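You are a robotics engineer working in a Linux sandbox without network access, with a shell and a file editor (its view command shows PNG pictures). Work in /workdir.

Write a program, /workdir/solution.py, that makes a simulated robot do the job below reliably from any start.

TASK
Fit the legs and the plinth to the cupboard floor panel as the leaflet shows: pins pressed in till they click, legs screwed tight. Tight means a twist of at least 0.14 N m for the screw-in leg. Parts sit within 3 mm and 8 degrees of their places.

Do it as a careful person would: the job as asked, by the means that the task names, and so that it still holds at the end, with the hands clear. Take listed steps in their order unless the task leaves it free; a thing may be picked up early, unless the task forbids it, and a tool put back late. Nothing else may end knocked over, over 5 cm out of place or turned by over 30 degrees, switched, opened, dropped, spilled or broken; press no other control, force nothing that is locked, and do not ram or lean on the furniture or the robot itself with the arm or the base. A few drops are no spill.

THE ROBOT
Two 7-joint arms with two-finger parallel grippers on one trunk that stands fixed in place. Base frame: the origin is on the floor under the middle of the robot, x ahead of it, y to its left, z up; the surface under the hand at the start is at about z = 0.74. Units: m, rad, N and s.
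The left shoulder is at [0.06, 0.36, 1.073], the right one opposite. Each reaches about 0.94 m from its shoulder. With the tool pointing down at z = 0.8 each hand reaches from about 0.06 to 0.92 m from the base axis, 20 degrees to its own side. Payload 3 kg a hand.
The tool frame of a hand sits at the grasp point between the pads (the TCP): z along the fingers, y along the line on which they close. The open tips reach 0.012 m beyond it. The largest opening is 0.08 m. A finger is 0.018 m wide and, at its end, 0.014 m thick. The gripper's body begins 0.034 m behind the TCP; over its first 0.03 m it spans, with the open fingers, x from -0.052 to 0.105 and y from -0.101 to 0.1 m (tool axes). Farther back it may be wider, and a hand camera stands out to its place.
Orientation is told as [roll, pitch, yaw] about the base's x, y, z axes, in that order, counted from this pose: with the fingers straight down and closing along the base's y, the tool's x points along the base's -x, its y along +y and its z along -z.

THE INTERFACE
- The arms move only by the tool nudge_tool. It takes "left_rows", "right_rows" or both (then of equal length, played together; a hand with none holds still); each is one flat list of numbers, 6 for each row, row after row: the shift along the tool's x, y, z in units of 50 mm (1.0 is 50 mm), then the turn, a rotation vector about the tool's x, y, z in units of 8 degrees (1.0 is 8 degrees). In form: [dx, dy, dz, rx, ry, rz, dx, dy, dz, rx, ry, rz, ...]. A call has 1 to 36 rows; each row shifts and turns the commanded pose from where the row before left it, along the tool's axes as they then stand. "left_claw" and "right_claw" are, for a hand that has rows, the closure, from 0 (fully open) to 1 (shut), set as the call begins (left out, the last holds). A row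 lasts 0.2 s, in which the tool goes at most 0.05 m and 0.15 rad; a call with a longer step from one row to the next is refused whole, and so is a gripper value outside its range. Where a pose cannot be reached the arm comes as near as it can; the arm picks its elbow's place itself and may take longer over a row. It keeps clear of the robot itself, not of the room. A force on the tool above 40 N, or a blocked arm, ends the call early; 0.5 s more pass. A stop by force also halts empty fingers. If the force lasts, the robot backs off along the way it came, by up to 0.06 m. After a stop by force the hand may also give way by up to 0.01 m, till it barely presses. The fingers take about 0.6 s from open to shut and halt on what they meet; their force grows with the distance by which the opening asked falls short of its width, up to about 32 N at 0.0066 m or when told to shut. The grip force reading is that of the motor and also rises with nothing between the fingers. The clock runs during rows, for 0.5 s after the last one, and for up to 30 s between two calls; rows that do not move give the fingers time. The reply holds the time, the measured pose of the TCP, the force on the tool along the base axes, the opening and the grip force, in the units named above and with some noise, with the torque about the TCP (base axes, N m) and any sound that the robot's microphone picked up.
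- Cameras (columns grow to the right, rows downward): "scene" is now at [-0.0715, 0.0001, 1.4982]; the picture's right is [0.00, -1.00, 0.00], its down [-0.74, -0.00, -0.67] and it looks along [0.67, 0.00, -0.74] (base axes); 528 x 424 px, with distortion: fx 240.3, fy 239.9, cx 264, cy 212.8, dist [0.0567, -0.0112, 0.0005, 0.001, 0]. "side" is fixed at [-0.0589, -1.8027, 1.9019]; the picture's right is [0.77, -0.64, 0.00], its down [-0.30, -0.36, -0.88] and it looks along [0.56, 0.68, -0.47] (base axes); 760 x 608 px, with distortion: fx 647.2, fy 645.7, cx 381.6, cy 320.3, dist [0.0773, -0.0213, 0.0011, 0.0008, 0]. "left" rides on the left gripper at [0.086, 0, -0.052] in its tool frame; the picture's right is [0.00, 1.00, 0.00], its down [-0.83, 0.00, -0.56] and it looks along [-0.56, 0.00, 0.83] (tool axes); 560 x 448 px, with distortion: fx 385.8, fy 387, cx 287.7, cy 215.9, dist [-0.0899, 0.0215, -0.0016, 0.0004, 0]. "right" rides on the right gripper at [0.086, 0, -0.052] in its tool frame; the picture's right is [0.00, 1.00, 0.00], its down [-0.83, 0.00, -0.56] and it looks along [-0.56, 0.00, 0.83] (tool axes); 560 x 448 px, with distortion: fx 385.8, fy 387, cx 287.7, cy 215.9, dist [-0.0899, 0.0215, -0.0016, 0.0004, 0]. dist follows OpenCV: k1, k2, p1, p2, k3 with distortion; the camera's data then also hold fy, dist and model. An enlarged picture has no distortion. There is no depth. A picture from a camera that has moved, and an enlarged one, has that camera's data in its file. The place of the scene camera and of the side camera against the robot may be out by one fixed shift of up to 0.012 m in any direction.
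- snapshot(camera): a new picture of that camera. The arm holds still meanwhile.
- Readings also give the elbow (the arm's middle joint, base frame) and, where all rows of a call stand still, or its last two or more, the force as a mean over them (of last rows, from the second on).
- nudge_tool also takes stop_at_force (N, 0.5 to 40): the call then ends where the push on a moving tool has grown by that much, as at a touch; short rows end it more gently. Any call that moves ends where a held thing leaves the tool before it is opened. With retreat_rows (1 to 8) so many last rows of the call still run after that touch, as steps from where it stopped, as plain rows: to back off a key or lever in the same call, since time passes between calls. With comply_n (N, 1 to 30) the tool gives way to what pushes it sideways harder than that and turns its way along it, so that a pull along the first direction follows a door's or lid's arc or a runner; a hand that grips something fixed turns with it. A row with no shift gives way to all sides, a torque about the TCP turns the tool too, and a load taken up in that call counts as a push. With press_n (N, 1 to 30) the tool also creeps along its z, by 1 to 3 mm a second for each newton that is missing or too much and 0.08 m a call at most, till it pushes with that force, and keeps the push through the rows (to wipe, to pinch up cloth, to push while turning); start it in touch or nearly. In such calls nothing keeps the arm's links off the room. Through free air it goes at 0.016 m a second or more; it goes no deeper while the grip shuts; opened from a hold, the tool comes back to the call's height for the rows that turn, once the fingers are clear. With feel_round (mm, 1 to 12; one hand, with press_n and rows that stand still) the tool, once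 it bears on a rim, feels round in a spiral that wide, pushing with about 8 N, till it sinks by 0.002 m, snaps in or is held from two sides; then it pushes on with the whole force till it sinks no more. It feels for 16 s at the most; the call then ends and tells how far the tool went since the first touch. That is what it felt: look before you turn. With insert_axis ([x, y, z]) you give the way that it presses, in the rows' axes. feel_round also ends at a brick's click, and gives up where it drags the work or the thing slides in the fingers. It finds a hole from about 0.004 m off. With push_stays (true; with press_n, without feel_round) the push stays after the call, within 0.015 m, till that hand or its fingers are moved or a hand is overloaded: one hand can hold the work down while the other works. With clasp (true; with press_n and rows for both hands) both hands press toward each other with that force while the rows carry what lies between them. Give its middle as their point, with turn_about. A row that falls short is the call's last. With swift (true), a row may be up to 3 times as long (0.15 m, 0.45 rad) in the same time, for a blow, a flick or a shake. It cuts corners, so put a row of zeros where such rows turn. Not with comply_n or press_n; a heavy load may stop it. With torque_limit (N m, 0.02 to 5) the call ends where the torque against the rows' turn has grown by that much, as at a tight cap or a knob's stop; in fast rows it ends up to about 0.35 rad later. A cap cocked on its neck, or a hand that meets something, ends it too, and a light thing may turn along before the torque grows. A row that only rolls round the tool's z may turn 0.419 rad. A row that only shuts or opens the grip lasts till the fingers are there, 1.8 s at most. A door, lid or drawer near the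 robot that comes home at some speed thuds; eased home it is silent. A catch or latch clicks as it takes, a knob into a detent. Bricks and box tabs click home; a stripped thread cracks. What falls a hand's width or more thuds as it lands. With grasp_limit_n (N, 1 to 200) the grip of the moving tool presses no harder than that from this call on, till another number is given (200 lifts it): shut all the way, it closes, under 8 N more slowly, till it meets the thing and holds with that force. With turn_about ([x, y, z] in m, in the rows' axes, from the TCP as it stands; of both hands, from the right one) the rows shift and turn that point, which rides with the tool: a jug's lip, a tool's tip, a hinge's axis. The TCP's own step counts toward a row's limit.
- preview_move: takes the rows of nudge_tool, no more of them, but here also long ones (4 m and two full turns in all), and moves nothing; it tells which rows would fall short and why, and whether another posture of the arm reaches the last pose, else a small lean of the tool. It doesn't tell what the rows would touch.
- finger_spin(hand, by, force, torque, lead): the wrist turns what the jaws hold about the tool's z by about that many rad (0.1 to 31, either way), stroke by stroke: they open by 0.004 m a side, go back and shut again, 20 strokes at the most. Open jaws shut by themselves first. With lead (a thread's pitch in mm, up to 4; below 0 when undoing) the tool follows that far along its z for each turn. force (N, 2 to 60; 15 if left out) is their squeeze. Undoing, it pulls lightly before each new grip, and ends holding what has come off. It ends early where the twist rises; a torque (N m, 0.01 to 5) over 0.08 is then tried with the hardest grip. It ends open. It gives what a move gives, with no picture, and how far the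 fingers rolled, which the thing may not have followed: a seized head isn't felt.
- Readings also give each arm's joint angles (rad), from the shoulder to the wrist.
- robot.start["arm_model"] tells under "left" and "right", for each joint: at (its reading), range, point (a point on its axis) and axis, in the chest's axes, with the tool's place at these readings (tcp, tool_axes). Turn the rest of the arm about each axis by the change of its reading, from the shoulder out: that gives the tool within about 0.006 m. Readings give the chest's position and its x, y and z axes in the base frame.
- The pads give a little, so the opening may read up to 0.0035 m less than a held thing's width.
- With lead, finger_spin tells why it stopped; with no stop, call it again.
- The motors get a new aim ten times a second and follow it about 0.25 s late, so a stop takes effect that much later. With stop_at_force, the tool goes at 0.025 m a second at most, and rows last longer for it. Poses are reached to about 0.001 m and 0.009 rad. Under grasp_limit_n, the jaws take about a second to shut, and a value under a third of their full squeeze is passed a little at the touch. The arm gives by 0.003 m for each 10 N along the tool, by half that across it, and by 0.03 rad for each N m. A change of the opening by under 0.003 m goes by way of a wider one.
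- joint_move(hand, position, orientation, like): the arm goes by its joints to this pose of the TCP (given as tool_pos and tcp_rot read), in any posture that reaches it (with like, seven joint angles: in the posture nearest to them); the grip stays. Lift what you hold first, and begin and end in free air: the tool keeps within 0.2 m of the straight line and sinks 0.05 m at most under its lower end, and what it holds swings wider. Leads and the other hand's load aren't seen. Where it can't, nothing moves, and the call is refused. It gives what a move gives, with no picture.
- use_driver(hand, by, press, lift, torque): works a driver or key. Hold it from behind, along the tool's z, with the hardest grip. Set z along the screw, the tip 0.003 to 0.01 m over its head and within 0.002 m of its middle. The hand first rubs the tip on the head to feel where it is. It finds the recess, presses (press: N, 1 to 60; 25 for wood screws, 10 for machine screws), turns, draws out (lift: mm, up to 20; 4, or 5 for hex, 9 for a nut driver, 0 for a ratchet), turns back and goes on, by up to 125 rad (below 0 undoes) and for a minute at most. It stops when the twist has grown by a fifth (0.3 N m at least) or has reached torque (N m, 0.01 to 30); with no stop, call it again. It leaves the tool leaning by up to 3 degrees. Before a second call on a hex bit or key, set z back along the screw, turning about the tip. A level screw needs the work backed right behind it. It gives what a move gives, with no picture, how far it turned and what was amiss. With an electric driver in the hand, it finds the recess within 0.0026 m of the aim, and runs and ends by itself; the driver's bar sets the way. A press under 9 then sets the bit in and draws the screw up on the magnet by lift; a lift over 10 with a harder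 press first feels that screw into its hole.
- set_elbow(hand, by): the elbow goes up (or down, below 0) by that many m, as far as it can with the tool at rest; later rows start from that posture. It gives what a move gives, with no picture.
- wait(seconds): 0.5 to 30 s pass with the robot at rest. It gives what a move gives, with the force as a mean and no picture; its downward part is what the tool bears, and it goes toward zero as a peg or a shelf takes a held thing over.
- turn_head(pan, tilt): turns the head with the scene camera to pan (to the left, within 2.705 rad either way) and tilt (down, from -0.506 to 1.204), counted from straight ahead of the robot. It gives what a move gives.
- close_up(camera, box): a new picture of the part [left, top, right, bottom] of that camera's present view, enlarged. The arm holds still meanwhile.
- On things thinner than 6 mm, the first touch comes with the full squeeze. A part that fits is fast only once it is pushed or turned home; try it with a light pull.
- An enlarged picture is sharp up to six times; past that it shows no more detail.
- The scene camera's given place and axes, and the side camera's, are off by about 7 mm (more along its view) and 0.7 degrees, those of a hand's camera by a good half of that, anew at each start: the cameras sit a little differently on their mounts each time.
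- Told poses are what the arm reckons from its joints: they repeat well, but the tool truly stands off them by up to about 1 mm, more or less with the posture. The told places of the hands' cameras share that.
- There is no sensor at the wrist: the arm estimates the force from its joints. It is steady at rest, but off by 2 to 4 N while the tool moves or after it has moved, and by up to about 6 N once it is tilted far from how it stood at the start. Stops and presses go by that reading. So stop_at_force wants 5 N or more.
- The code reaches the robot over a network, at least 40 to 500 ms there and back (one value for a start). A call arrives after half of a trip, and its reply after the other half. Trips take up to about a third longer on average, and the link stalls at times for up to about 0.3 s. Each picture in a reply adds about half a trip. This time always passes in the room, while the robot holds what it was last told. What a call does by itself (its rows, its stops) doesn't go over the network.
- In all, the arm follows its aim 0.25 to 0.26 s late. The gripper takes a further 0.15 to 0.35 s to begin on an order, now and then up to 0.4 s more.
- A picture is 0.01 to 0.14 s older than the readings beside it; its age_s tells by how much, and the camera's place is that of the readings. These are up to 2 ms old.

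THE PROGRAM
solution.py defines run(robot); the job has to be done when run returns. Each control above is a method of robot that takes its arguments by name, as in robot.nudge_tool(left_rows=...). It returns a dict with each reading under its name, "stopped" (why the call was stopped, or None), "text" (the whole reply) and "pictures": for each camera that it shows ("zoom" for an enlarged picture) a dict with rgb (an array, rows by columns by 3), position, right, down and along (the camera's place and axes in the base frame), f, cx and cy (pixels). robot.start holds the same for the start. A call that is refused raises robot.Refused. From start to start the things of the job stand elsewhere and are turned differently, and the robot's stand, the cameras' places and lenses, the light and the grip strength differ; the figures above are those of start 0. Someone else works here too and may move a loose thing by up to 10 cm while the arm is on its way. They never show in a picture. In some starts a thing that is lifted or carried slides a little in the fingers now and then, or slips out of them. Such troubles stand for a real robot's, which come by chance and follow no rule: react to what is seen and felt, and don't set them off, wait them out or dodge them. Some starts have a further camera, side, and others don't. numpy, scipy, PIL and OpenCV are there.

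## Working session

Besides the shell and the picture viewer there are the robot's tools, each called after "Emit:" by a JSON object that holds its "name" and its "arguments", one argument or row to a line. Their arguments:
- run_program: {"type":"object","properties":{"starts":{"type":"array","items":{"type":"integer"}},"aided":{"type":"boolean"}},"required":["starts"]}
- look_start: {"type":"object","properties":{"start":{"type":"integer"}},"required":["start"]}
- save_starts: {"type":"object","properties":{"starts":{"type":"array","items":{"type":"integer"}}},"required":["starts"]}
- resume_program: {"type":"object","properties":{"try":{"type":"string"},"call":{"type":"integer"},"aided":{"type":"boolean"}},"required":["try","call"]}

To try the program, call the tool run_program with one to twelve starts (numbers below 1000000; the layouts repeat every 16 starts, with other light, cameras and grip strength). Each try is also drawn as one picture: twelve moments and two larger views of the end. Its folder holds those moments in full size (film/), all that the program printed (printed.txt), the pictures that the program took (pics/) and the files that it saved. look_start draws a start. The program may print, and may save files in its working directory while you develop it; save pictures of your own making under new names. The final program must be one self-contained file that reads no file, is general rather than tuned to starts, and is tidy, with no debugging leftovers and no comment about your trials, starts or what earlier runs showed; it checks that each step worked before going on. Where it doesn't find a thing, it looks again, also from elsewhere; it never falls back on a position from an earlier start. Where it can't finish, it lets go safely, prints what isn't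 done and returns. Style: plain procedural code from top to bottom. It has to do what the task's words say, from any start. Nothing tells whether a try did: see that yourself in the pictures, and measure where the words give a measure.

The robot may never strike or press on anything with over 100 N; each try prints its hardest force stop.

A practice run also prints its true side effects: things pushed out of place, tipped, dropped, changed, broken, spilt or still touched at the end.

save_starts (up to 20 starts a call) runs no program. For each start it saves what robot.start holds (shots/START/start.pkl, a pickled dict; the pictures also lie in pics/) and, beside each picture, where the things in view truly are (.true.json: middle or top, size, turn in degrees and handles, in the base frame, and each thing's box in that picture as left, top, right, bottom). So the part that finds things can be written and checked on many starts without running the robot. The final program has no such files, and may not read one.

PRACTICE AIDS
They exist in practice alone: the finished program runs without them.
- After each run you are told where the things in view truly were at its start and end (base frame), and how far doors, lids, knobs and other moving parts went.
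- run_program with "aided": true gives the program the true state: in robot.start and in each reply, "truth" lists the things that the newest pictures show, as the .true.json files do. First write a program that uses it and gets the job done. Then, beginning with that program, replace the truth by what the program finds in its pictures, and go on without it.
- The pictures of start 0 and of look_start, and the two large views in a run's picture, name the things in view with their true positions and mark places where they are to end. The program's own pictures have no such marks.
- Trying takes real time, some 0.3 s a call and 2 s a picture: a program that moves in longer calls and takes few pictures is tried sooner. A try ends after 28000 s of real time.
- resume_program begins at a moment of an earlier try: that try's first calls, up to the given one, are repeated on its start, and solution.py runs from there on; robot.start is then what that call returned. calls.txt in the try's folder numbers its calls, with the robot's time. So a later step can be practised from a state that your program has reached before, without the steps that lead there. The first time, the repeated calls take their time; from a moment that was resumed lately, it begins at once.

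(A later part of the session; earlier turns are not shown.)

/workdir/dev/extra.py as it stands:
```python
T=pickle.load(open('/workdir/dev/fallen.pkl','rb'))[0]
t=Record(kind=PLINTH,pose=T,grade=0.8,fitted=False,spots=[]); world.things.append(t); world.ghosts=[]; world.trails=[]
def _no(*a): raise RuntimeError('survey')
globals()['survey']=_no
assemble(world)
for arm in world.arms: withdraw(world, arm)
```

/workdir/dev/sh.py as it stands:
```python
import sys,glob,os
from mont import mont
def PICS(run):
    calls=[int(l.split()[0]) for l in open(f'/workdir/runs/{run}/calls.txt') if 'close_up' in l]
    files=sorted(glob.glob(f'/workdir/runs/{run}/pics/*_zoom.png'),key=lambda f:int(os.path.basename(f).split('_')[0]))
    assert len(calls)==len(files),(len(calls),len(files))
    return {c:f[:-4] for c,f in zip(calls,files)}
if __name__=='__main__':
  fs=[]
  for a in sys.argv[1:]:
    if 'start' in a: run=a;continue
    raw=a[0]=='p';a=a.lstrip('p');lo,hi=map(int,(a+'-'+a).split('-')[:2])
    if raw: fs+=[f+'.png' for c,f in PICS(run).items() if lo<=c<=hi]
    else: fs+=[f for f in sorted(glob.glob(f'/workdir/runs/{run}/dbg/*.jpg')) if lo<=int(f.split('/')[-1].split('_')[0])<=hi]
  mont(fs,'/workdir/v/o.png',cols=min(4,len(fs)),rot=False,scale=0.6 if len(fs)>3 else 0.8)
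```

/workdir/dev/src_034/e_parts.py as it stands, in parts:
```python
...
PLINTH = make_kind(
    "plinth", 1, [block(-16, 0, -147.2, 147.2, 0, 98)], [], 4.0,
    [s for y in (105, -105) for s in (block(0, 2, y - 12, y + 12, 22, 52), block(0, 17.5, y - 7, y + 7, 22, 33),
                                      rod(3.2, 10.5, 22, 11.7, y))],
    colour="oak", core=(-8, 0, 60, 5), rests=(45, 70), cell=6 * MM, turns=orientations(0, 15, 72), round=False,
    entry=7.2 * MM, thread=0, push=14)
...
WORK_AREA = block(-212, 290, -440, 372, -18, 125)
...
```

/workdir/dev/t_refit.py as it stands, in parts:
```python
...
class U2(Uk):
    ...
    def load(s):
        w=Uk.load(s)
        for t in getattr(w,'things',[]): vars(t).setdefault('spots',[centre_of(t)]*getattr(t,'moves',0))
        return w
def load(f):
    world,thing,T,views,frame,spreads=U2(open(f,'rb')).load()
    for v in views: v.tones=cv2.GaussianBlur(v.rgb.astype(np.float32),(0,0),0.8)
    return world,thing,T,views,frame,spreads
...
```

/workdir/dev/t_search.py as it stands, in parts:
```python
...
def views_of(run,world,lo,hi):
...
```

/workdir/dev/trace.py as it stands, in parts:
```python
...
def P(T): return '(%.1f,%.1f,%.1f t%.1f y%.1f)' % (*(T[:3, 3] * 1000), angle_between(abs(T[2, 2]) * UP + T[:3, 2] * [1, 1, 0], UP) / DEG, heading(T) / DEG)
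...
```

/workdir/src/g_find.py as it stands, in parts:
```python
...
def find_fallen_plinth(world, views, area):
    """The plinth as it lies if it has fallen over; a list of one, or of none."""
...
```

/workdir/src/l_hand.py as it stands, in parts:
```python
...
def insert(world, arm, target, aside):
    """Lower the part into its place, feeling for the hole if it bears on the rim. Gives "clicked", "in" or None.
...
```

View /workdir/runs/037_start76/film.png

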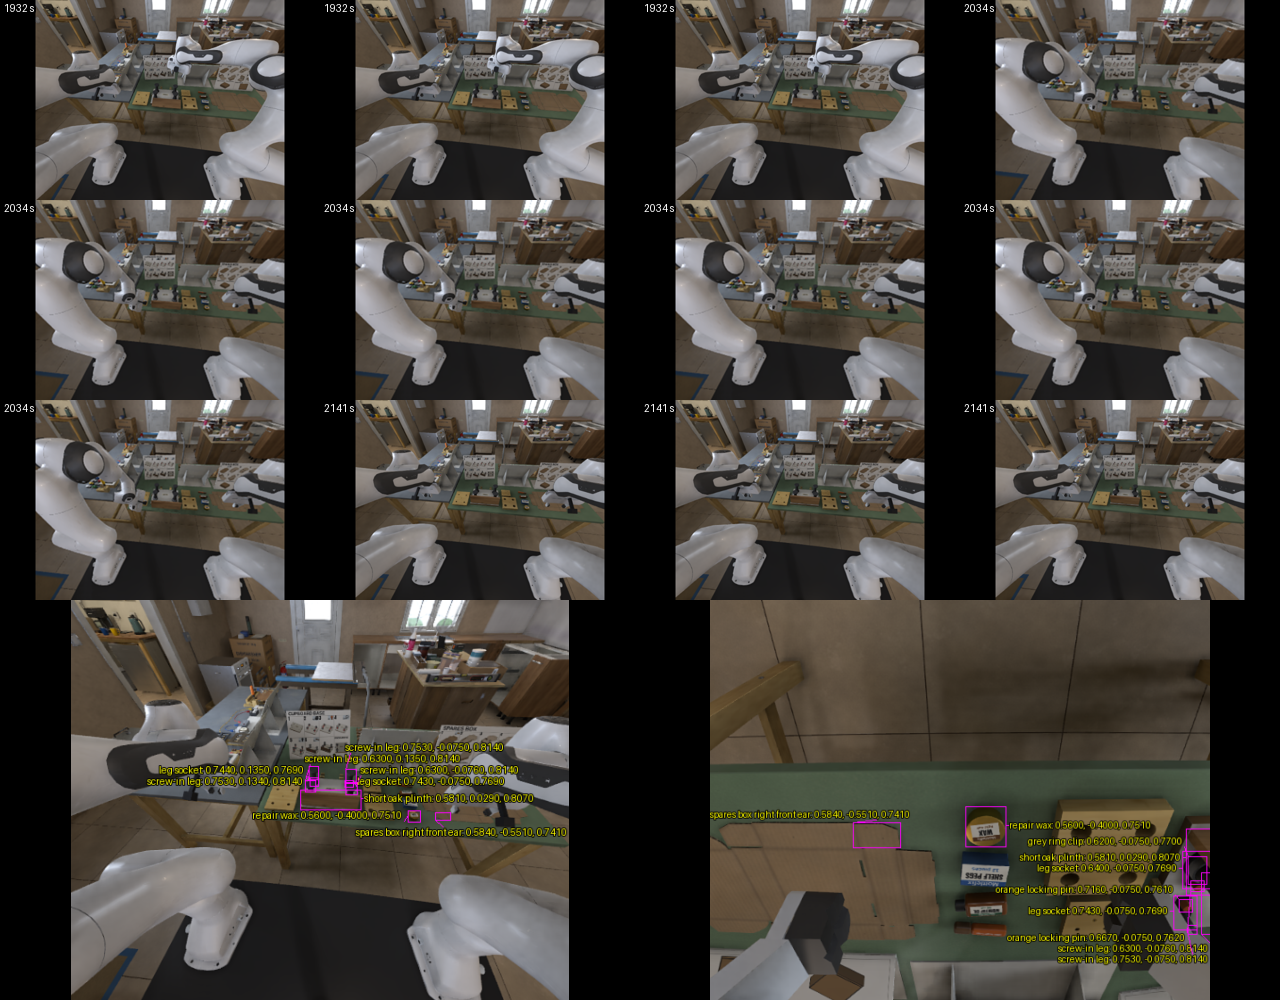

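```bash
cd /workdir && rm dev/extra.py && cp -r src dev/src_037 && cat src/g_find.py
```

```text
# ---------------------------------------------------------------- finding parts by their colour and outline

WINDOW = 96
AZIMUTHS = np.arange(36) * 10 * DEG
COMPASS = np.array([[np.cos(a), np.sin(a)] for a in spread(0, 2 * np.pi, np.pi / 10)], np.float32)


def colour_mask(tones, colour):
    """Where a picture, scaled so that the panel's white is 1, has that colour."""
    value = tones.mean(axis=2)
    r, g, b = (tones / (value[..., None] + 0.04)).transpose(2, 0, 1)
    plain = (g - (r + b) / 2 < 0.08) & (r - b < 0.16 + 0.6 * np.maximum(0.5 - value, 0)) | (value < 0.09)
    mask = {"dark": plain & (value < 0.55), "grey": plain & (value < 0.8), "orange": r - g > 0.47,
            "oak": (r - g > 0.1) & (r - b > 0.25) & (g - b < 1.43 * (r - g)),
            "green": (g - (r + b) / 2 > 0.08) & (r - g < -0.05)}[colour]
    return cv2.medianBlur(mask.astype(np.uint8), 3)


def window_mask(view, grid, colour):
    """The colour's mask at a grid of pixels; against the white panel, a part is told from its shadow anew."""
    tones = sample(view.tones, grid) / view.arm.white
    mask, value = colour_mask(tones, colour), tones.mean(axis=2)
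    panel = ranges([(Record(solids=PANEL.solids, cuts=[]), np.eye(4))], view, grid[1::3, 1::3])
    panel = cv2.resize(panel, mask.shape[::-1], interpolation=cv2.INTER_NEAREST) < 9
    if colour == "dark" and panel.mean() > 0.2:
        shade = np.clip(200 * np.sqrt(value), 0, 255).astype(np.uint8)
        mask[panel & (shade > max(cv2.threshold(shade[panel], 0, 1, cv2.THRESH_OTSU)[0], 105))] = 0
    if colour == "grey" and panel.mean() > 0.1:
        warmth = cv2.blur((tones[..., 0] - tones[..., 2]) / (value + 0.04), (3, 3))
        cool = np.median(warmth[panel]) - warmth > np.where(mask, 0.035, 0.07)
        mask[panel & (value > 0.3)] = cool[panel & (value > 0.3)]
    return mask


def pixel_grid(columns, rows):
    return np.stack(np.meshgrid(np.arange(columns), np.arange(rows)), -1)


def signed_gap(mask):
    """Each pixel's distance from the mask's border; below 0 inside."""
    gap = cv2.distanceTransform(1 - mask, cv2.DIST_L2, 3) - cv2.distanceTransform(mask, cv2.DIST_L2, 3)
    return np.clip(gap - 0.5 * np.sign(gap), -200, 200)


def ranges(scene, view, uv):
    """How deep in the view the rays through these pixels first meet one of the shapes."""
    rays = np.c_[(uv.reshape(-1, 2) - view.centre) / view.f, np.ones(uv.size // 2)]
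    depth = np.full(len(rays), 9.0)
    for shape, T in scene:
        eye = inverse(T) @ view.camera
        start, ways = eye[None, :3, 3], rays @ eye[:3, :3].T
        cuts = [ray_span(c, start, ways) for c in shape.cuts]
        for s in shape.solids:
            enter, leave = ray_span(s, start, ways)
            through = leave - enter - sum(np.maximum(np.minimum(leave, b) - np.maximum(enter, a), 0) for a, b in cuts)
            depth = np.where((through > 0.2 * MM) & (enter > 0), np.minimum(depth, enter), depth)
    return depth.reshape(uv.shape[:-1])


def centre_of(thing):
    return carry(thing.pose, thing.kind.middle)


def screens_near(things, place, reach):
    """The shapes that may hide what is at a place: the things near it, and last the jig."""
    near = [t for t in things if np.linalg.norm(centre_of(t) - place) < t.kind.radius + reach + 0.05]
    return [(t.kind, t.pose) for t in near] + [(JIG, np.eye(4))]


def windows_on(place, span, colour, views, things, count=6):
    """Cut-outs round a place from the views that show it best, with the colour's border and what is in the way."""
    windows = []
    *screens, jig = screens_near(things, place, span)
    for view in views:
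        q = carry(inverse(view.camera), place)
        if q[2] < 0.02 or not in_frame(view, to_pixels(view, q), -0.5 * span * view.f / q[2]):
            continue
        pitch = 2 * span * view.f / q[2] / WINDOW
        corner = to_pixels(view, q) - pitch * WINDOW / 2
        grid = corner + pitch * pixel_grid(WINDOW, WINDOW)
        coarse = grid[1::3, 1::3]
        blind = ~in_frame(view, coarse) | (ranges(screens + [(view.fingers, view.tool)], view, coarse) < 9)
        depth = np.where(ndimage.binary_dilation(blind), 0, ranges([jig], view, coarse))
        gap = cv2.GaussianBlur(signed_gap(window_mask(view, grid, colour)), (0, 0), 0.7)
        maps = np.dstack([gap, *np.gradient(gap)[::-1], np.kron(depth, np.ones((3, 3)))]).astype(np.float32)
        worth = (depth[8:-8, 8:-8] > q[2]).mean() / np.sqrt(max(pitch, 1) / pitch)
        windows.append(Record(view=view, f=view.f / pitch, centre=(view.centre - corner) / pitch,
                              maps=maps, grid=coarse, worth=worth))
    return sorted((w for w in windows if w.worth > 0.03), key=lambda w: -w.worth)[:count]


def outline_terms(kind, poses, windows):
    """For many poses: how far the outermost points lie off the colour's border, which of them show, and the slopes."""
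    gaps, shown, slopes = [], [], []
    for w in windows:
        seen_as = (inverse(w.view.camera) @ poses).astype(np.float32)
        q = kind.corners @ seen_as[:, :3, :3].transpose(0, 2, 1) + seen_as[:, None, :3, 3]
        q[..., 2] = np.maximum(q[..., 2], 0.03)
        outermost = (COMPASS @ (q[..., :2] / q[..., 2:]).transpose(0, 2, 1)).argmax(axis=2)
        q = np.take_along_axis(q, outermost[..., None], axis=1)
        found = sample(w.maps, to_pixels(w, q))
        normal = unit(found[..., 1:3] + 0.2 * COMPASS)
        slope = w.f / q[..., 2:] * np.dstack([normal, -(normal * q[..., :2]).sum(axis=2) / q[..., 2]])
        own = slope @ seen_as[:, :3, :3]
        gaps.append(found[..., 0])
        shown.append(q[..., 2] < found[..., 3] + 3 * MM)
        slopes.append(np.dstack([own, np.cross(kind.corners[outermost] - kind.middle, own)]))
    return np.hstack(gaps), np.hstack(shown), np.hstack(slopes)


def outline_match(gaps, shown, width=1.5):
    """The share of the outline that lies on the colour's border; what is hidden counts a little against it."""
    met = (shown * np.exp(-0.5 * (gaps / width) ** 2)).sum(axis=1) - (shown & (gaps > 3 * width)).sum(axis=1)
    return met / (shown.sum(axis=1) + 0.3 * (~shown).sum(axis=1) + 3)


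def buried(kind, poses, rock):
    """What it costs poses that they reach into something solid."""
    return 0.3 * np.clip(sunk(rock, poses, kind.skin[::len(kind.skin) // 100]) / (5 * MM) - 0.6, 0, 1)


def fit_outlines(kind, poses, windows, rock):
    """Move many rough poses till their outlines lie on the colour's border; gives the best unlike ones."""
    damping = np.diag(1 / np.r_[[0.12 * kind.radius] * 3, [0.14] * 3] ** 2)
    for width in (10, 8, 7, 6, 5, 4, 4, 3, 3, 2.5, 2, 2, 2, 1.5, 1.5):
        gaps, shown, slopes = outline_terms(kind, poses, windows)
        keep = np.argsort(buried(kind, poses, rock) - outline_match(gaps, shown, width))
        keep = keep[:max(int(len(poses) * (0.75 if width < 7 else 1)), 24)]
        poses, gaps, shown, slopes = poses[keep], gaps[keep], shown[keep], slopes[keep]
        weight = shown / (1 + (gaps / width) ** 2) ** np.where(gaps > 0, 0.7, 2) / width ** 2
        weighted = slopes.transpose(0, 2, 1) * weight[:, None]
        step = -np.linalg.solve(weighted.astype(float) @ slopes + damping, weighted @ gaps[..., None])[..., 0]
        middles = (poses[:, :3, :3] @ (kind.middle + step[:, :3])[..., None])[..., 0] + poses[:, :3, 3]
        poses[:, :3, :3] = poses[:, :3, :3] @ Rotation.from_rotvec(step[:, 3:]).as_matrix()
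        poses[:, :3, 3] = middles - poses[:, :3, :3] @ kind.middle
    match = outline_match(*outline_terms(kind, poses, windows)[:2]) - buried(kind, poses, rock)
    best = []
    for i in np.argsort(-match):
        if match[i] > max(match.max() - 0.12, 0.25) and all(mismatch(kind, poses[i], T)[1] > 20 * DEG for T in best):
            best.append(poses[i])
    return best[:3]


def mismatch(kind, A, B):
    """The distance and the angle between two poses of a part, leaving out a round part's turn about its axis."""
    return np.linalg.norm(A[:3, 3] - B[:3, 3]), angle_between(A[:3, 2], B[:3, 2]) if kind.round else pose_gap(A, B)[1]


def likeness(kind, T, windows):
    """By how much the part's colour fills its outline more than the rim round it, and how much of it is shown."""
    inside, around, whole = [], [], 0
    for w in windows:
        own, gap, depth = ranges([(kind.body, T)], w.view, w.grid), w.maps[1::3, 1::3, 0], w.maps[1::3, 1::3, 3]
        covered = own < 9
        rim = ndimage.binary_dilation(covered, iterations=2) & ~covered
        inside.append(gap[covered & (own < depth + 2 * MM)] < 1)
        around.append(gap[rim & (depth > 0)] < -1)
        whole += covered.sum()
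    inside, around = np.concatenate(inside), np.concatenate(around)
    return inside.sum() / (len(inside) + 1) - 1.5 * around.sum() / (len(around) + 1), len(inside) / (whole + 1)


def lug_darkness(T, views):
    """From -1 to 1: how dark the views are where the plinth's lugs would show."""
    votes = [0.0]
    for view in views:
        lugs = np.array([[10, y, 33] for y in (105, -105)]) * MM
        uv = project(view, carry(T, lugs))
        nearest = ranges([(PLINTH.body, T), (view.fingers, view.tool)], view, uv)
        shown = in_frame(view, uv) & (nearest > carry(inverse(view.camera) @ T, lugs)[:, 2])
        patches = sample(view.tones, np.tile(uv, (3, 1, 1)).repeat(3, axis=1)) / view.arm.white
        votes += list(2.0 * colour_mask(patches, "dark")[1, 1::3][shown] - 1)
    return np.mean(votes)


def turned_right(kind, T, views, things):
    """Of the poses in which the part's body fills the same room, the one in which its tab or its lugs show best."""
    if kind is PLINTH:
        return max(T, T @ pose([-16 * MM, 0, 0]) @ turn(2, np.pi), key=lambda S: lug_darkness(S, views))
    screens = screens_near(things, carry(T, kind.middle), kind.radius)
    return max((fit_pose(kind, T @ turn(2, yaw), views, (3, 1), screens) for yaw in AZIMUTHS), key=lambda f: f[1])[0]


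def sighting(kind, T, windows, things, rock):
    """A part as the windows show it near that pose: fitted to the edges, with a grade (1 at best)."""
    screens = screens_near(things, carry(T, kind.middle), kind.radius)
    reaches = (10, 7, 4) * (kind is PLINTH) + (2.5, 1.5, 1, 0.7)
    T, edges = fit_pose(kind, T, [w.view for w in windows], reaches, screens)
    if kind is CLIP and T[2, 2] < 0:
        T = T @ pose(CLIP.hi * UP) @ turn(0, np.pi)
    outline = float(outline_match(*outline_terms(kind, T[None], windows)[:2])[0])
    alike, shown = likeness(kind, T, windows)
    grade = 0.3 * outline + 0.3 * edges + 0.4 * alike * min(shown / 0.2, 1) - buried(kind, T[None], rock)[0]
    grade += 0.03 * (T[2, 2] > 0.995) + (0.1 * lug_darkness(T, [w.view for w in windows]) if kind is PLINTH else 0)
    return Record(kind=kind, pose=T, grade=grade, fitted=False, spots=[])


def along_cores(cores, rock):
    """The pose in which the plinth stands along a streak of cores."""
    middle = cores.mean(axis=0)
    along = np.r_[np.linalg.svd(cores[:, :2] - middle[:2], full_matrices=False)[2][0], 0]
    middle += along * np.percentile((cores - middle) @ along, [0.5, 99.5]).mean()
    T = pose(middle) @ turn(2, np.arctan2(along[0], -along[1])) @ pose(-np.array(PLINTH.core[:3]) * MM)
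    return shifted(T, sunk(rock, T[None], PLINTH.skin)[0] * UP)


def best_sighting(kind, cores, views, things, rock):
    """The best of all poses that have the part's core at one of these places; a list of one, or of none."""
    pick, core, best = np.random.default_rng(0), np.array(kind.core[:3]) * MM, []
    hints = [along_cores(cores, rock)] if kind is PLINTH and len(cores) > 2 else []
    for _ in range(3):
        middle = np.mean(cores, axis=0)
        windows = windows_on(middle, max(1.6 * kind.radius, 40 * MM), kind.colour, views, things)
        if not windows:
            return best
        starts = [[pose(pick.choice(cores) - R @ core, R) for R in kind.turns], hints,
                  [pose(middle - R @ core, R) for R in kind.turns if R[2, 2] > 0.99]]
        poses = [T for some in starts if len(some) for T in fit_outlines(kind, np.array(some), windows, rock)]
        poses += [shifted(upright(T), carry(T, core) - carry(upright(T), core)) for T in poses if 0.5 < T[2, 2] < 0.998]
        poses = [T for k, T in enumerate(poses)
                 if not any(np.all(np.less(mismatch(kind, T, S), (1 * MM, 0.04))) for S in poses[:k])] + hints
        floor = best[0].grade + 0.02 if best else 0.3
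        best = sorted((sighting(kind, T, windows, things, rock) for T in poses), key=lambda t: -t.grade)[:1]
        if not best or not floor < best[0].grade < (1 if kind is PLINTH else 0.75):
            break
        cores, hints = [carry(best[0].pose, core)], [best[0].pose]
    if best and best[0].grade > 0.45 and not kind.round:
        T = turned_right(kind, best[0].pose, views if kind is PLINTH else [w.view for w in windows], things)
        best.append(sighting(kind, T, windows, things, rock))
    return sorted(best, key=lambda t: -t.grade)[:1]


def core_places(kinds, views, things, floor, area):
    """Places in the area where all views allow a ball of the kinds' colour as big as a core; the likeliest first."""
    cell, colour, ball = kinds[0].cell, kinds[0].colour, kinds[0].core[3] * MM
    ticks = [np.arange(a, b, cell, dtype=np.float32) for a, b in zip(area.lo, area.hi)]
    points = np.stack(np.meshgrid(*ticks, indexing="ij"), -1).reshape(-1, 3)
    above = points[:, 2] - floor.take(cells(points))
    alive = np.flatnonzero((above > kinds[0].rests[0] * MM) & (above < kinds[0].rests[1] * MM))
    doubt, votes = np.full(len(points), 9.0), np.full(len(points), 0.3)
    doubt[alive] = 0.25
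    for view in views:
        mask = window_mask(view, pixel_grid(*view.rgb.shape[1::-1]), colour)
        gap = signed_gap(cv2.morphologyEx(mask, cv2.MORPH_CLOSE, np.ones((5, 5))))
        coarse = np.stack(np.meshgrid(*[np.arange(2, n + 4, 4) for n in gap.shape[::-1]]), -1)
        solid = np.minimum(ndimage.minimum_filter(ranges([(view.fingers, view.tool)], view, coarse), 5),
                           ranges([(JIG, np.eye(4))] + [(t.kind, t.pose) for t in things], view, coarse))
        q = carry(inverse(view.camera).astype(np.float32), points[alive])
        uv = to_pixels(view, q)
        inside = in_frame(view, uv)
        (u, v), depth = (uv[inside] + 0.5).astype(int).T, q[inside, 2]
        clear = depth < solid[v // 4, u // 4]
        shown = alive[inside][clear]
        doubt[shown] += np.clip((gap[v, u] * depth / view.f + ball) / (1.5 * cell), 0, 1)[clear]
        votes[shown] += 1
        alive = alive[doubt[alive] < 3]
    doubt = np.where(doubt < 3, doubt / votes, 1).reshape([len(t) for t in ticks])
    crowded = ndimage.uniform_filter((doubt < 0.3) * 1.0, int(3 * kinds[0].radius / cell))
    rank = (ndimage.uniform_filter(doubt, 3) + 3 * crowded).ravel()
    chosen = np.flatnonzero(doubt < 0.3)
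    return points[chosen[np.argsort(rank[chosen])]].astype(float)


def resting_heights(world):
    """The heights on which a loose part may have come to rest."""
    return np.minimum(heights_with(world, world.things), np.where(world.ground > 10 * MM, -1, 35 * MM))


def streak(places, cores):
    """The places that belong to the same plinth as these cores."""
    for _ in range(4):
        cores = places[np.linalg.norm(places - cores.mean(axis=0), axis=1) < PLINTH.radius]
    return cores


def find_parts(world, kinds, views, area=WORK_AREA):
    """Parts of these kinds (all of one colour) that the views show in the area and that are not known yet."""
    things, found = world.things, []
    wanted = {k.name: k.count - sum(t.kind is k for t in things) for k in kinds}
    floor = resting_heights(world)
    places = core_places(kinds, views, things, floor, area)
    for t in things:
        places = places[shape_gap(t.kind.body, carry(inverse(t.pose), places)) > 2 * MM]
    support, rock = widened(floor, 12 * MM), bedrock(things)
    for _ in range(30):
        if not len(places) or all(sum(t.kind is k and t.grade > 0.6 for t in found) >= wanted[k.name] for k in kinds):
            break
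        spent = np.linalg.norm(places - places[0], axis=1) < 0.6 * kinds[0].radius
        cores = streak(places, places[spent]) if kinds[0] is PLINTH else places[spent]
        seen = [t for k in kinds for t in best_sighting(k, cores, views, things + found, rock)]
        best = max((t for t in seen if sunk(support, t.pose[None], t.kind.skin)[0] > -8 * MM),
                   key=lambda t: t.grade, default=None)
        if best and best.grade > (0.6 if best.kind is PLINTH else 0.45):
            found.append(best)
            spent |= shape_gap(best.kind, carry(inverse(best.pose), places)) < 12 * MM
        places = places[~spent]
    found.sort(key=lambda t: -t.grade)
    return found


def find_fallen_plinth(world, views, area):
    """The plinth as it lies if it has fallen over; a list of one, or of none."""
    things, rock, board = world.things, bedrock(world.things), pose([-8 * MM, 0, 49 * MM])
    places = core_places([Record(**{**vars(PLINTH), "rests": (4, 40)})], views, things, resting_heights(world), area)
    if len(places) < 300:
        return []
    cores = max((streak(places, place[None]) for place in thinned(places, 10)), key=len)
    windows = windows_on(cores.mean(axis=0), 1.6 * PLINTH.radius, "oak", views, things)
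    starts = np.array([along_cores(cores, rock) @ board @ turn(1, tilt) @ inverse(board) for tilt in AZIMUTHS])
    starts[:, 2, 3] += sunk(rock, starts, PLINTH.skin)
    poses = fit_outlines(PLINTH, starts, windows, rock) if windows else []
    seen = [sighting(PLINTH, T @ board @ flip @ inverse(board), windows, things, rock)
            for T in poses for flip in [np.eye(4)] + [turn(axis, np.pi) for axis in range(3)]]
    seen.sort(key=lambda t: 30 * max(sunk(rock, t.pose[None], PLINTH.skin)[0], 0) - t.grade - 0.03 * t.pose[2, 2])
    return [t for t in seen[:1] if t.grade > 0.6]
```

```bash
cd /workdir && cat dev/t_search.py | head -40; cat dev/t_fall.py; cat dev/ov.sh; dev/ov.sh 034 | cut -c1-260
```

```text
# t_search.py run refit-call lo hi [x y]: replay a search; the world comes from a refit/state pickle, views from pics lo..hi
import sys;sys.path.insert(0,'/workdir/dev')
from t_refit import *
import json,re
from sh import PICS
def views_of(run,world,lo,hi):
    hand={};h='l'
    for l in open(f'/workdir/runs/{run}/log.txt'):
        m=re.match(r'    #(\d+) \d+s (\w)',l)
        if m: hand[int(m.group(1))]=m.group(2)
    out=[]
    for n in range(lo,hi+1):
        f=PICS(run).get(n,'none')
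        if os.path.exists(f+'.png'):
            p=json.load(open(f+'.json'));p['rgb']=cv2.imread(f+'.png')[...,::-1].copy()
            arm=world.arms[hand[max(k for k in hand if k<n)]=='r'];arm.opening=0.08;out.append(make_view(arm,p));out[-1].n=n
    return out
if __name__=='__main__':
  for a in sys.argv[1:]:
    run,st,lo,hi,kind,x,y=a.split(',');f=f'/workdir/runs/{run}/dbg/'
    world=load(f+f'{int(st):03d}_refit.pkl')[0] if os.path.exists(f+f'{int(st):03d}_refit.pkl') else U2(open(f+f'state{int(st):03d}.pkl','rb')).load()
    place=np.array([float(x),float(y),0])*MM
    t=min((t for t in world.things if t.kind.name==kind),key=lambda t:np.linalg.norm(centre_of(t)-place));world.things=[u for u in world.things if u is not t]
    world.ghosts=[];known=list(world.things);views=views_of(run,world,int(lo),int(hi))
    area=Record(lo=np.maximum(place-0.14,WORK_AREA.lo),hi=np.minimum(place+0.14,WORK_AREA.hi));t0=time.time()
    r=take_stock(world,views,area)
    print(a,len(views),r,'was',P(t.pose),[(u.kind.name,P(u.pose),round(u.grade,2)) for u in world.things if not any(u is k for k in known)],'%.0fs'%(time.time()-t0),flush=True)
import sys;sys.path.insert(0,'/workdir/dev'); args=sys.argv[1:]; sys.argv=sys.argv[:1]
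import t_refit; from t_search import *
g=vars(t_refit); _s=g['sighting']
def Q(T): return '(c %s up %s long %s)'%(carry(T,[-0.008,0,0.049])*1000,T[:3,2]*100,T[:3,1]*100)
def s(kind,T,windows,things,rock):
    r=_s(kind,T,windows,things,rock); print('    ',Q(r.pose),'%.2f'%r.grade,'lug %.1f'%lug_darkness(r.pose,[w.view for w in windows]),'sunk %.1f'%(sunk(rock,r.pose[None],PLINTH.skin)[0]*1000)); return r
g['sighting']=s
for a in args:
    run,st,lo,hi=a.split(',')
    w=U2(open(f'/workdir/runs/{run}/dbg/state{int(st):03d}.pkl','rb')).load(); views=views_of(run,w,int(lo),int(hi))
    w.things=[t for t in w.things if t.kind is not PLINTH]; t0=time.time()
    r=find_fallen_plinth(w,views,WORK_AREA); print(a,len(views),[(Q(t.pose),round(t.grade,2)) for t in r[:1]],'%.0fs'%(time.time()-t0))
    if r:
        ims=[]
        for v in (views*6)[:6]:
            im=v.rgb[...,::-1].copy(); p,_=visible_edges(PLINTH,(inverse(r[0].pose)@v.camera)[:3,3])
            for u in project(v,carry(r[0].pose,p)): cv2.circle(im,(int(u[0]),int(u[1])),2,(0,255,255),-1)
            ims.append(cv2.resize(im,(500,400)))
        cv2.imwrite('/workdir/v/a.png',np.vstack([np.hstack(ims[:3]),np.hstack(ims[3:])]))
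#!/bin/sh
# ov.sh run : short overview, only what is out of the ordinary
for d in /workdir/runs/$1*; do echo "== $(basename $d)"; python - $d/log.txt <<'P'
import sys,re
out=[];call=0
for l in open(sys.argv[1]):
    l=l.rstrip()
    m=re.match(r'    #(\d+)',l)
    if m:
        call=m.group(1)
        if re.search('crack|no longer|leant|out of reach|passed its limit',l): out.append('[%s %s]'%(call,l.split('|')[-1][-60:]))
        continue
    if l.startswith('ROUTE none'): out.append('NOROUTE')
    elif l.startswith('ROUTE slide'): out.append('%s:SLIDE'%call)
    elif l.startswith('CHAOS'): out.append('DROP')
    elif l.startswith('ROUTE'): out.append('%s:%s%s%s'%(call,l.split()[1][:3],'H'*('HAND' in l),'P'*('PARK' in l)))
    elif l.startswith('INSERT None'): out.append('miss')
    elif l.startswith('SETBACK') and 'slipped' in l: pass
    elif l.startswith('SETBACK'): out.append('<%s %s>'%(call,l[8:70]))
    elif l.startswith('STOCK') and 'False' in l: out.append('STOCK-False')
    elif l.startswith(('END','CRASH')): out.append(l)
    elif l.startswith('SEATED False'): out.append(l)
print(' '.join(out))
P
done
== 034_start72
55:soc 81:soc 106:soc 131:soc 161:pin 186:pin 211:pin 236:pinP 255:pin 281:cli 305:cli <316 the left hand got no hold of a clip> 324:cli 348:leg 382:leg 410:leg 440:leg 468:pli END real 2106 cpu 206 calls 504
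== 034_start73
55:soc 80:soc 104:soc 128:legP 152:legP 173:soc 199:pin 224:pin 248:pin 274:pinP 291:pin 316:cli 341:pliP 364:cli 389:leg 416:leg 445:leg 475:leg 501:pli END real 2053 cpu 218 calls 538
== 034_start74
54:soc 81:soc 104:soc 130:legP 151:soc 177:pin 200:pin 224:pin 246:pliP 266:pinP 292:pin 320:cli 347:pliP 369:cli 399:leg 433:leg 470:leg 502:leg 534:pli END real 2185 cpu 234 calls 571
== 034_start75
55:soc 82:soc 106:soc 129:soc 148:soc 172:pin 201:pin 223:pin 243:pin 271:pinH <281 the right hand got no hold of a pin> 291:pinH 337:pliP 354:cli miss 390:cli 417:leg <420 something has been moved> 430:leg 460:leg 489:leg 517:leg 542:pli END real 2202 cpu 244
== 034_start76
51:soc 76:soc 101:soc 127:soc 146:socP 166:soc 193:pin 218:pin 242:pin 268:legP 289:legP 310:legP 330:pinP 349:pinH 392:cli 417:pliP 437:cliP 455:cli 479:leg 512:leg 540:leg 570:legP 587:leg 612:pli STOCK-False STOCK-False NOROUTE STOCK-False NOROUTE STOCK-Fal
== 034_start77
53:soc 77:soc 104:soc 127:soc 154:pin 180:pin 206:pliP 225:pin 254:pinP 272:pinH 325:cli 351:cliP 372:cli 399:leg 432:leg 461:leg 489:leg 518:pli END real 2169 cpu 227 calls 554
== 034_start78
52:soc 73:soc 99:soc 117:soc 143:soc 170:soc 199:pin 225:pin 250:legP 272:pin 296:pliP 318:pin 350:cli 378:pliP 398:cli 424:leg 453:leg 483:leg 508:leg 537:pli END real 2314 cpu 235 calls 580
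== 034_start79
52:soc 75:soc 101:soc 129:legP 149:soc 178:pin 202:pin 226:pin 257:pliP 275:pinP 299:pinH 340:pinH 385:cli 407:pliP 427:cli 454:leg 486:leg 512:leg 541:leg 571:pli END real 2270 cpu 234 calls 607
== 034_start80
52:soc 80:soc 103:soc 129:soc 156:pin 181:legP 204:pin <206 something has been moved> 215:pin 238:pliP 258:pin 283:pinP 302:pinH 349:cli 377:cli 400:leg 430:leg 461:leg 491:legP 511:leg 545:pli END real 2250 cpu 241 calls 576
== 034_start81
51:soc 75:soc 99:soc 125:legP 147:pinP 170:pinP 189:soc 210:soc 236:pin 264:pin 286:legP 303:pin 329:pliP 354:pin 384:cli 412:pliP 433:cli 456:leg 489:leg 522:leg 548:leg 579:pli END real 2281 cpu 232 calls 616
== 034_start82
52:soc 76:soc 103:soc 130:soc 156:pin 180:pin 205:pin 231:pliP 249:pin miss SEATED False socket [ 1.5 -0.4  1.   0.1 -0.2 -7.7] <272 a socket has turned out of its place> 285:soc 309:pin 333:cli 356:cli 385:leg 415:leg 445:leg 472:leg 505:pli END real 2163 cpu
== 034_start85
52:soc 77:soc 104:soc 131:legP 152:legP 176:soc 204:pin 228:pin 251:pin 273:pinH 316:pinP 339:pinH 384:cli 410:cli 436:leg miss 476:leg 506:leg 536:leg 560:pli END real 2237 cpu 237 calls 601
```

```bash
cd /workdir && export OMP_NUM_THREADS=1 OPENBLAS_NUM_THREADS=1 && cat > dev/t_fp.py <<'EOF'
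import sys,glob;sys.path.insert(0,'/workdir/dev'); args=sys.argv[1:]; sys.argv=sys.argv[:1]
import t_refit; from t_search import *
for run in args:
    f=sorted(glob.glob(f'/workdir/runs/{run}/dbg/state*.pkl'))[0]
    w=U2(open(f,'rb')).load(); views=views_of(run,w,1,int(f[-7:-4])); t0=time.time()
    pl=[t for t in w.things if t.kind is PLINTH][0]
    out=[]
    for vs in (views, views[6:9], views[9:12], views[-3:], views[-6:-3], views[1:4]):
        r=find_fallen_plinth(w,vs,WORK_AREA); out.append([(P(t.pose),round(t.grade,2)) for t in r])
    w.things=[t for t in w.things if t.kind is not PLINTH]
    r=find_fallen_plinth(w,views,WORK_AREA)
    print(run,len(views),out,'true',P(pl.pose),[(P(t.pose),round(t.grade,2)) for t in r],'%.0fs'%(time.time()-t0),flush=True)
EOF
(python dev/t_fp.py 034_start72 034_start73 034_start74 034_start75 034_start76 034_start77 > /tmp/a1 2>&1 & python dev/t_fp.py 034_start78 034_start79 034_start80 034_start81 034_start82 034_start85 > /tmp/a2 2>&1; wait); cat /tmp/a1 /tmp/a2
```

```text
034_start72 25 [[], [], [], [], [], []] true (154.6,-0.3,-18.1 t0.1 y0.0) [('(154.6,-0.3,-18.3 t0.1 y0.1)', np.float64(0.91))] 27s
034_start73 25 [[], [], [], [], [], []] true (154.8,-0.2,-17.8 t0.3 y0.0) [('(154.8,-0.3,-17.8 t0.3 y0.0)', np.float64(0.88))] 23s
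034_start74 25 [[], [], [], [], [], []] true (154.7,-0.3,-18.1 t0.2 y0.1) [('(154.7,-0.2,-17.9 t0.2 y0.1)', np.float64(0.93))] 25s
034_start75 25 [[], [], [], [], [], []] true (186.7,100.0,-17.9 t0.3 y179.1) [] 25s
034_start76 25 [[], [], [], [], [], []] true (154.9,-0.2,-18.2 t0.3 y0.0) [('(155.0,-0.2,-18.3 t0.3 y0.0)', np.float64(0.89))] 23s
034_start77 25 [[], [], [], [], [], []] true (154.7,-0.1,-18.1 t0.1 y0.0) [('(154.9,-0.1,-17.9 t0.3 y0.0)', np.float64(0.9))] 26s
034_start78 25 [[], [], [], [], [], []] true (154.6,-0.3,-18.0 t0.1 y0.0) [('(154.6,-0.3,-18.2 t0.2 y0.0)', np.float64(0.9))] 27s
034_start79 25 [[], [], [], [], [], []] true (154.9,-0.2,-18.2 t0.3 y-0.0) [('(154.9,-0.3,-18.2 t0.4 y-0.0)', np.float64(0.86))] 24s
034_start80 25 [[], [], [], [], [], []] true (154.7,-0.2,-18.1 t0.1 y0.1) [('(154.8,-0.3,-18.3 t0.2 y0.1)', np.float64(0.91))] 23s
034_start81 25 [[], [], [], [], [], []] true (154.7,-0.1,-17.9 t0.2 y0.1) [('(154.9,-0.1,-17.9 t0.3 y0.1)', np.float64(0.88))] 24s
034_start82 25 [[], [], [], [], [], []] true (155.1,-0.2,-17.9 t0.4 y0.0) [('(154.9,-0.3,-17.6 t0.2 y0.0)', np.float64(0.91))] 23s
034_start85 25 [[], [], [], [], [], []] true (219.5,21.5,-17.5 t0.2 y-170.4) [('(219.5,21.6,-17.5 t0.2 y-170.4)', np.float64(0.93))] 26s
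```

```bash
cd /workdir && cat src/a_head.py src/e_parts.py src/h_room.py
```

```text
"""Fit sockets, pins, ring clips, legs and the plinth to the cupboard floor panel, in the leaflet's order."""
from types import SimpleNamespace as Record

import cv2
import numpy as np
from scipy import ndimage
from scipy.spatial import ConvexHull
from scipy.spatial.transform import Rotation

MM = 0.001
DEG = np.pi / 180
HANDS = ("left", "right")
UP = np.array([0.0, 0.0, 1.0])


# ---------------------------------------------------------------- poses (4 x 4 matrices)

def pose(place=(0, 0, 0), axes=None):
    T = np.eye(4)
    T[:3, 3] = place
    if axes is not None:
        T[:3, :3] = axes
    return T


def turn(axis, angle):
    """A pose that turns about the x (0), y (1) or z (2) axis."""
    T = np.eye(4)
    i, j = (axis + 1) % 3, (axis + 2) % 3
    T[i, i] = T[j, j] = np.cos(angle)
    T[j, i] = np.sin(angle)
    T[i, j] = -T[j, i]
    return T


def step_pose(d):
    """The pose of a small step: three shifts and a rotation vector."""
    return pose(d[:3], cv2.Rodrigues(np.array(d[3:6], float))[0])


def pose_step(T):
    return np.r_[T[:3, 3], Rotation.from_matrix(T[:3, :3]).as_rotvec()]


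def inverse(T):
    return pose(-T[:3, 3] @ T[:3, :3], T[:3, :3].T)


def carry(T, points):
    return np.asarray(points) @ T[:3, :3].T + T[:3, 3]


def shifted(T, by):
    return pose(T[:3, 3] + by, T[:3, :3])


def unit(v):
    return v / np.maximum(np.linalg.norm(v, axis=-1, keepdims=True), 1e-12)


def thinned(points, most):
    return points[::len(points) // most + 1]


def angle_between(a, b):
    return float(np.arccos(np.clip(unit(a) @ unit(b), -1, 1)))


def wrapped(angle):
    return (angle + np.pi) % (2 * np.pi) - np.pi


def heading(T):
    return float(np.arctan2(T[1, 0], T[0, 0]))


def swung(T, axis, to):
    """The pose turned by the shortest way so that a direction (in its own axes) points as asked."""
    now = T[:3, :3] @ axis
    swing = step_pose(np.r_[0, 0, 0, unit(np.cross(now, to)) * angle_between(now, to)])
    return pose(T[:3, 3], (swing @ T)[:3, :3])


def upright(T):
    return swung(T, UP, UP)


# ---------------------------------------------------------------- the parts, the bench and the hand
# The bench frame lies on the panel's top, in the middle of its holes: x away from the robot, y to its left.

def orientations(steepest, step, yaws):
    """Rotations that lean the z axis by up to that much in all directions, each with so many turns about it."""
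    rings = [(lean, spread(0, 2 * np.pi, step * DEG / max(np.sin(lean), 0.01)))
             for lean in np.arange(0, steepest + 1, step) * DEG]
    return np.array([(turn(2, way) @ turn(1, lean) @ turn(2, yaw - way))[:3, :3] for lean, ways in rings
                     for way in ways for yaw in np.arange(yaws) * 2 * np.pi / yaws])


def make_kind(name, count, solids, cuts, spacing, fittings=(), **facts):
    """A kind of part. core: a ball inside it (x, y, z, radius in mm). turns: how it may lie."""
    kind, body = make_shape(solids + list(fittings), cuts, spacing, spacing), make_shape(solids, cuts, spacing, 10)
    corners = body.edges[ConvexHull(body.edges).vertices].astype(np.float32)
    vars(kind).update(facts, name=name, count=count, body=body, corners=thinned(corners, 100))
    return kind


SOCKET = make_kind(
    "socket", 4, [rod(27.8, 0, 4.3), rod(19, 4.3, 32), rod(19, 32, 33, top_radius=18), rod(7, -12, 0),
                  block(20, 46.6, -10.8, 10.8, 0, 4.3), block(17, 25.6, -4.5, 4.5, 1, 15.4)],
    [rod(13.5, 8, 33), rod(4.5, 0, 4.3, 37)], 2.0,
    colour="dark", core=(0, 0, 16, 14), rests=(8, 36), cell=4 * MM, turns=orientations(180, 36, 9), round=False,
    entry=12 * MM, thread=0, push=14)
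PIN = make_kind(
    "pin", 4, [rod(7, 0, 11.5), rod(3.85, -15.1, 0), rod(2.95, -16, -15.1, top_radius=3.85)], [], 1.0,
    colour="orange", core=(0, 0, 5.8, 3), rests=(-10, 28), cell=2.5 * MM, turns=orientations(180, 22.5, 1), round=True,
    entry=16 * MM, thread=0, push=26)
CLIP = make_kind(
    "clip", 2, [rod(23.7, 0, 13.2), block(-46, -21, -8.9, 8.9, 0, 13.2)],
    [rod(19.65, 0, 13.2), rod(4.25, 0, 13.2, -38), block(15, 30, -5.1, 5.1, 0, 13.2)], 2.0,
    colour="grey", core=(-27, 0, 6.6, 3), rests=(0, 24), cell=3 * MM, turns=orientations(90, 30, 14), round=False,
    entry=28.5 * MM, thread=0, push=8)
LEG = make_kind(
    "leg", 4, [rod(27.3, 56, 64.5), rod(27.3, 64.5, 66.5, top_radius=25.8), rod(15.9, 2, 56), rod(17.3, 0, 2),
               rod(11.9, -19.5, 0), rod(10.5, -21.5, -19.5, top_radius=11.9)], [rod(19.3, 66, 66.5)], 2.5,
    colour="dark", core=(0, 0, 35, 13), rests=(4, 62), cell=4 * MM, turns=orientations(180, 18, 1), round=True,
    entry=21.5 * MM, thread=12.6 * MM, push=6)
PLINTH = make_kind(
    "plinth", 1, [block(-16, 0, -147.2, 147.2, 0, 98)], [], 4.0,
    [s for y in (105, -105) for s in (block(0, 2, y - 12, y + 12, 22, 52), block(0, 17.5, y - 7, y + 7, 22, 33),
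                                      rod(3.2, 10.5, 22, 11.7, y))],
    colour="oak", core=(-8, 0, 60, 5), rests=(45, 70), cell=6 * MM, turns=orientations(0, 15, 72), round=False,
    entry=7.2 * MM, thread=0, push=14)

SOCKET_HOLES = [(x, y) for x in (61.5, -61.5) for y in (105, -105)]
PIN_HOLES = [(x, y) for x in (24.5, -24.5) for y in (105, -105)]
PANEL = make_shape([block(-136.5, 103.5, -150, 150, -18, 0)],
                   [rod(7.5, -18, 0, *at) for at in SOCKET_HOLES] + [rod(3.9, -18, 0, *at) for at in PIN_HOLES],
                   edge_spacing=6, skin_spacing=20)

# What is fixed round the panel: the three racks, the clamps and the blocks that steady the plinth.
TABLE = -18 * MM
SOCKET_RACK = block(-166.5, 38.5, 183, 340, -18, -2)
JIG = Record(cuts=[], solids=PANEL.solids + [
    SOCKET_RACK, block(-166.5, -6.5, -335, -190, -18, 8),
    block(23.5, 123.5, -290, -190, -18, -2), block(-9.5, 10.5, 141, 162, -18, 4), block(-9.5, 10.5, -162, -141, -18, 4),
    block(225, 420, -420, -151, -18, -12)
] + [block(x, x + 11, y - 12, y + 12, -18, -6) for x in (126, 157) for y in (60, -60)])
RACK_HOLES = ([rod(8.3, -18, 8, x, y) for x in (-126.5, -18.5) for y in (218, 305)]
              + [rod(13, -18, 8, x, y) for x in (-131.5, -41.5) for y in (-218, -305)]
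              + [rod(4.5, -18, 8, x, y) for x in (48.5, 98.5) for y in (-215, -265)])
WORK_AREA = block(-212, 290, -440, 372, -18, 125)
CLUTTER = block(-168, 125, -570, -388, -18, 12)
OVERHANGS = [block(40, 480, 445, 600, -18, 272), block(272, 420, -490, -100, -18, 243)]


def finger_blocks(opening):
    """Both fingers in the tool's frame."""
    o = opening / 2 / MM
    return [block(-x, x, *sorted((side * (o + inner), side * (o + outer))), z0, z1) for side in (1, -1)
            for x, inner, outer, z0, z1 in ((9, 0, 14, -7, 12), (10, 4, 20, -16, -7), (10.5, 8, 26, -36, -16))]


HAND_BODY = [block(-24, 24, -104, 104, -60, -33), block(-33, 33, -104, 104, -100, -60),
             block(-54, 0, -25, 25, -100, -42), block(58, 107, -21, 21, -85, -33), block(28, 97, -12, 12, -125, -68)]
WRIST = [rod(50, -130, -85), rod(72, -260, -130)]
BODY_CLOUD = np.vstack([make_shape(HAND_BODY, skin_spacing=10).skin, make_shape(WRIST, skin_spacing=17).skin])
FINGER_CLOUD = make_shape(finger_blocks(0)[:3], skin_spacing=4.7).skin

# The forearm's underside: balls, placed from the wrist toward the elbow and toward the arm's inner side.
FOREARM = np.array([(0, -5), (0, 40), (0, 80), (70, 0), (70, 75), (150, 0), (150, 60), (230, 0)]) * MM
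BALL = 58 * MM * np.array([(turn(2, way) @ turn(1, lean))[:3, 2] for lean, count in ((2.85, 4), (2.35, 10), (1.7, 12))
                           for way in spread(0, 2 * np.pi, 2 * np.pi / count)])


def finger_cloud(opening):
    finger = FINGER_CLOUD + [0, opening / 2, 0]
    return np.vstack([finger, finger * [1, -1, 1]])


def hand_cloud(opening):
    return np.vstack([finger_cloud(opening), BODY_CLOUD])


def hand_shape(opening):
    return Record(solids=finger_blocks(opening) + HAND_BODY + WRIST, cuts=[], middle=np.zeros(3), radius=0.25)


# ---------------------------------------------------------------- height maps of the bench

CELL = 1.5 * MM
MAP_CORNER = np.array([-330, -570]) * MM
MAP_POINTS = MAP_CORNER + CELL * np.stack(np.meshgrid(np.arange(580), np.arange(760), indexing="ij"), -1)


def cells(points):
    i = np.clip((points[..., :2] - MAP_CORNER) / CELL + 0.5, 0, np.array(MAP_POINTS.shape[:2]) - 1).astype(np.int32)
    return i[..., 0] * MAP_POINTS.shape[1] + i[..., 1]


def widened(heights, by):
    side = 2 * int(round(by / CELL)) + 1
    brush = cv2.getStructuringElement(cv2.MORPH_ELLIPSE if side > 3 else cv2.MORPH_RECT, (side, side))
    return cv2.dilate(heights, brush)


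def footprint(s):
    return solid_gap(s, np.dstack([MAP_POINTS, np.full(MAP_POINTS.shape[:2], (s.lo[2] + s.hi[2]) / 2)])) < 0


JIG_HEIGHTS = np.max([np.where(footprint(s), s.hi[2], TABLE) for s in JIG.solids], axis=0).astype(np.float32)
HOLLOW = np.any([footprint(s) for s in PANEL.cuts + RACK_HOLES], axis=0)


def fixed_heights(far_edge):
    """The table, the jig, the clutter and the leaflets' stands: one leans away from the parts, two toward them."""
    x, y = MAP_POINTS[..., 0], MAP_POINTS[..., 1]
    beyond = np.max([x - far_edge, -0.5 - y, np.minimum(y - 0.41, x - 0.04), np.minimum(x - 0.235, -0.15 - y)], axis=0)
    slopes = TABLE + np.clip(beyond / np.tan(25 * DEG), 0, 0.29)
    blocks = [np.where(footprint(s), s.hi[2], TABLE) for s in OVERHANGS + [CLUTTER]]
    return np.max([JIG_HEIGHTS, slopes] + blocks, axis=0).astype(np.float32)


def bedrock(things):
    """The heights under which no part can lie: the jig with its holes, and the plinth."""
    solid = Record(ground=np.where(HOLLOW, np.float32(TABLE), JIG_HEIGHTS))
    return -widened(-heights_with(solid, [t for t in things if t.kind is PLINTH]), 3 * CELL)


def table_edge(views):
    """For each column of the map, where the bare table ends at the foot of the leaflet."""
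    plane = np.dstack([MAP_POINTS, np.full(MAP_POINTS.shape[:2], TABLE)])
    green = sum(in_frame(v, uv) * sample(colour_mask(v.tones / v.arm.white, "green"), uv)
                for v, uv in ((v, project(v, plane)) for v in views))
    bare = ndimage.binary_opening(green > 0, iterations=3)
    return np.maximum(ndimage.median_filter((bare * MAP_POINTS[..., 0]).max(axis=0), 61), 0.255)


def heights_with(world, things):
    """The height map with these things on it."""
    heights = world.ground.copy()
    for t in things:
        points = carry(t.pose, t.kind.skin)
        np.maximum.at(heights.reshape(-1), cells(points), points[:, 2])
    return -widened(-widened(heights, 2 * CELL), 2 * CELL)


def sunk(heights, poses, cloud):
    """For each pose of a point cloud: how deep it reaches into the map (below 0: it is clear by that much)."""
    points = (cloud @ poses[:, :3, :3].transpose(0, 2, 1) + poses[:, None, :3, 3]).astype(np.float32)
    return (heights.take(cells(points)) - points[..., 2]).max(axis=1)
```

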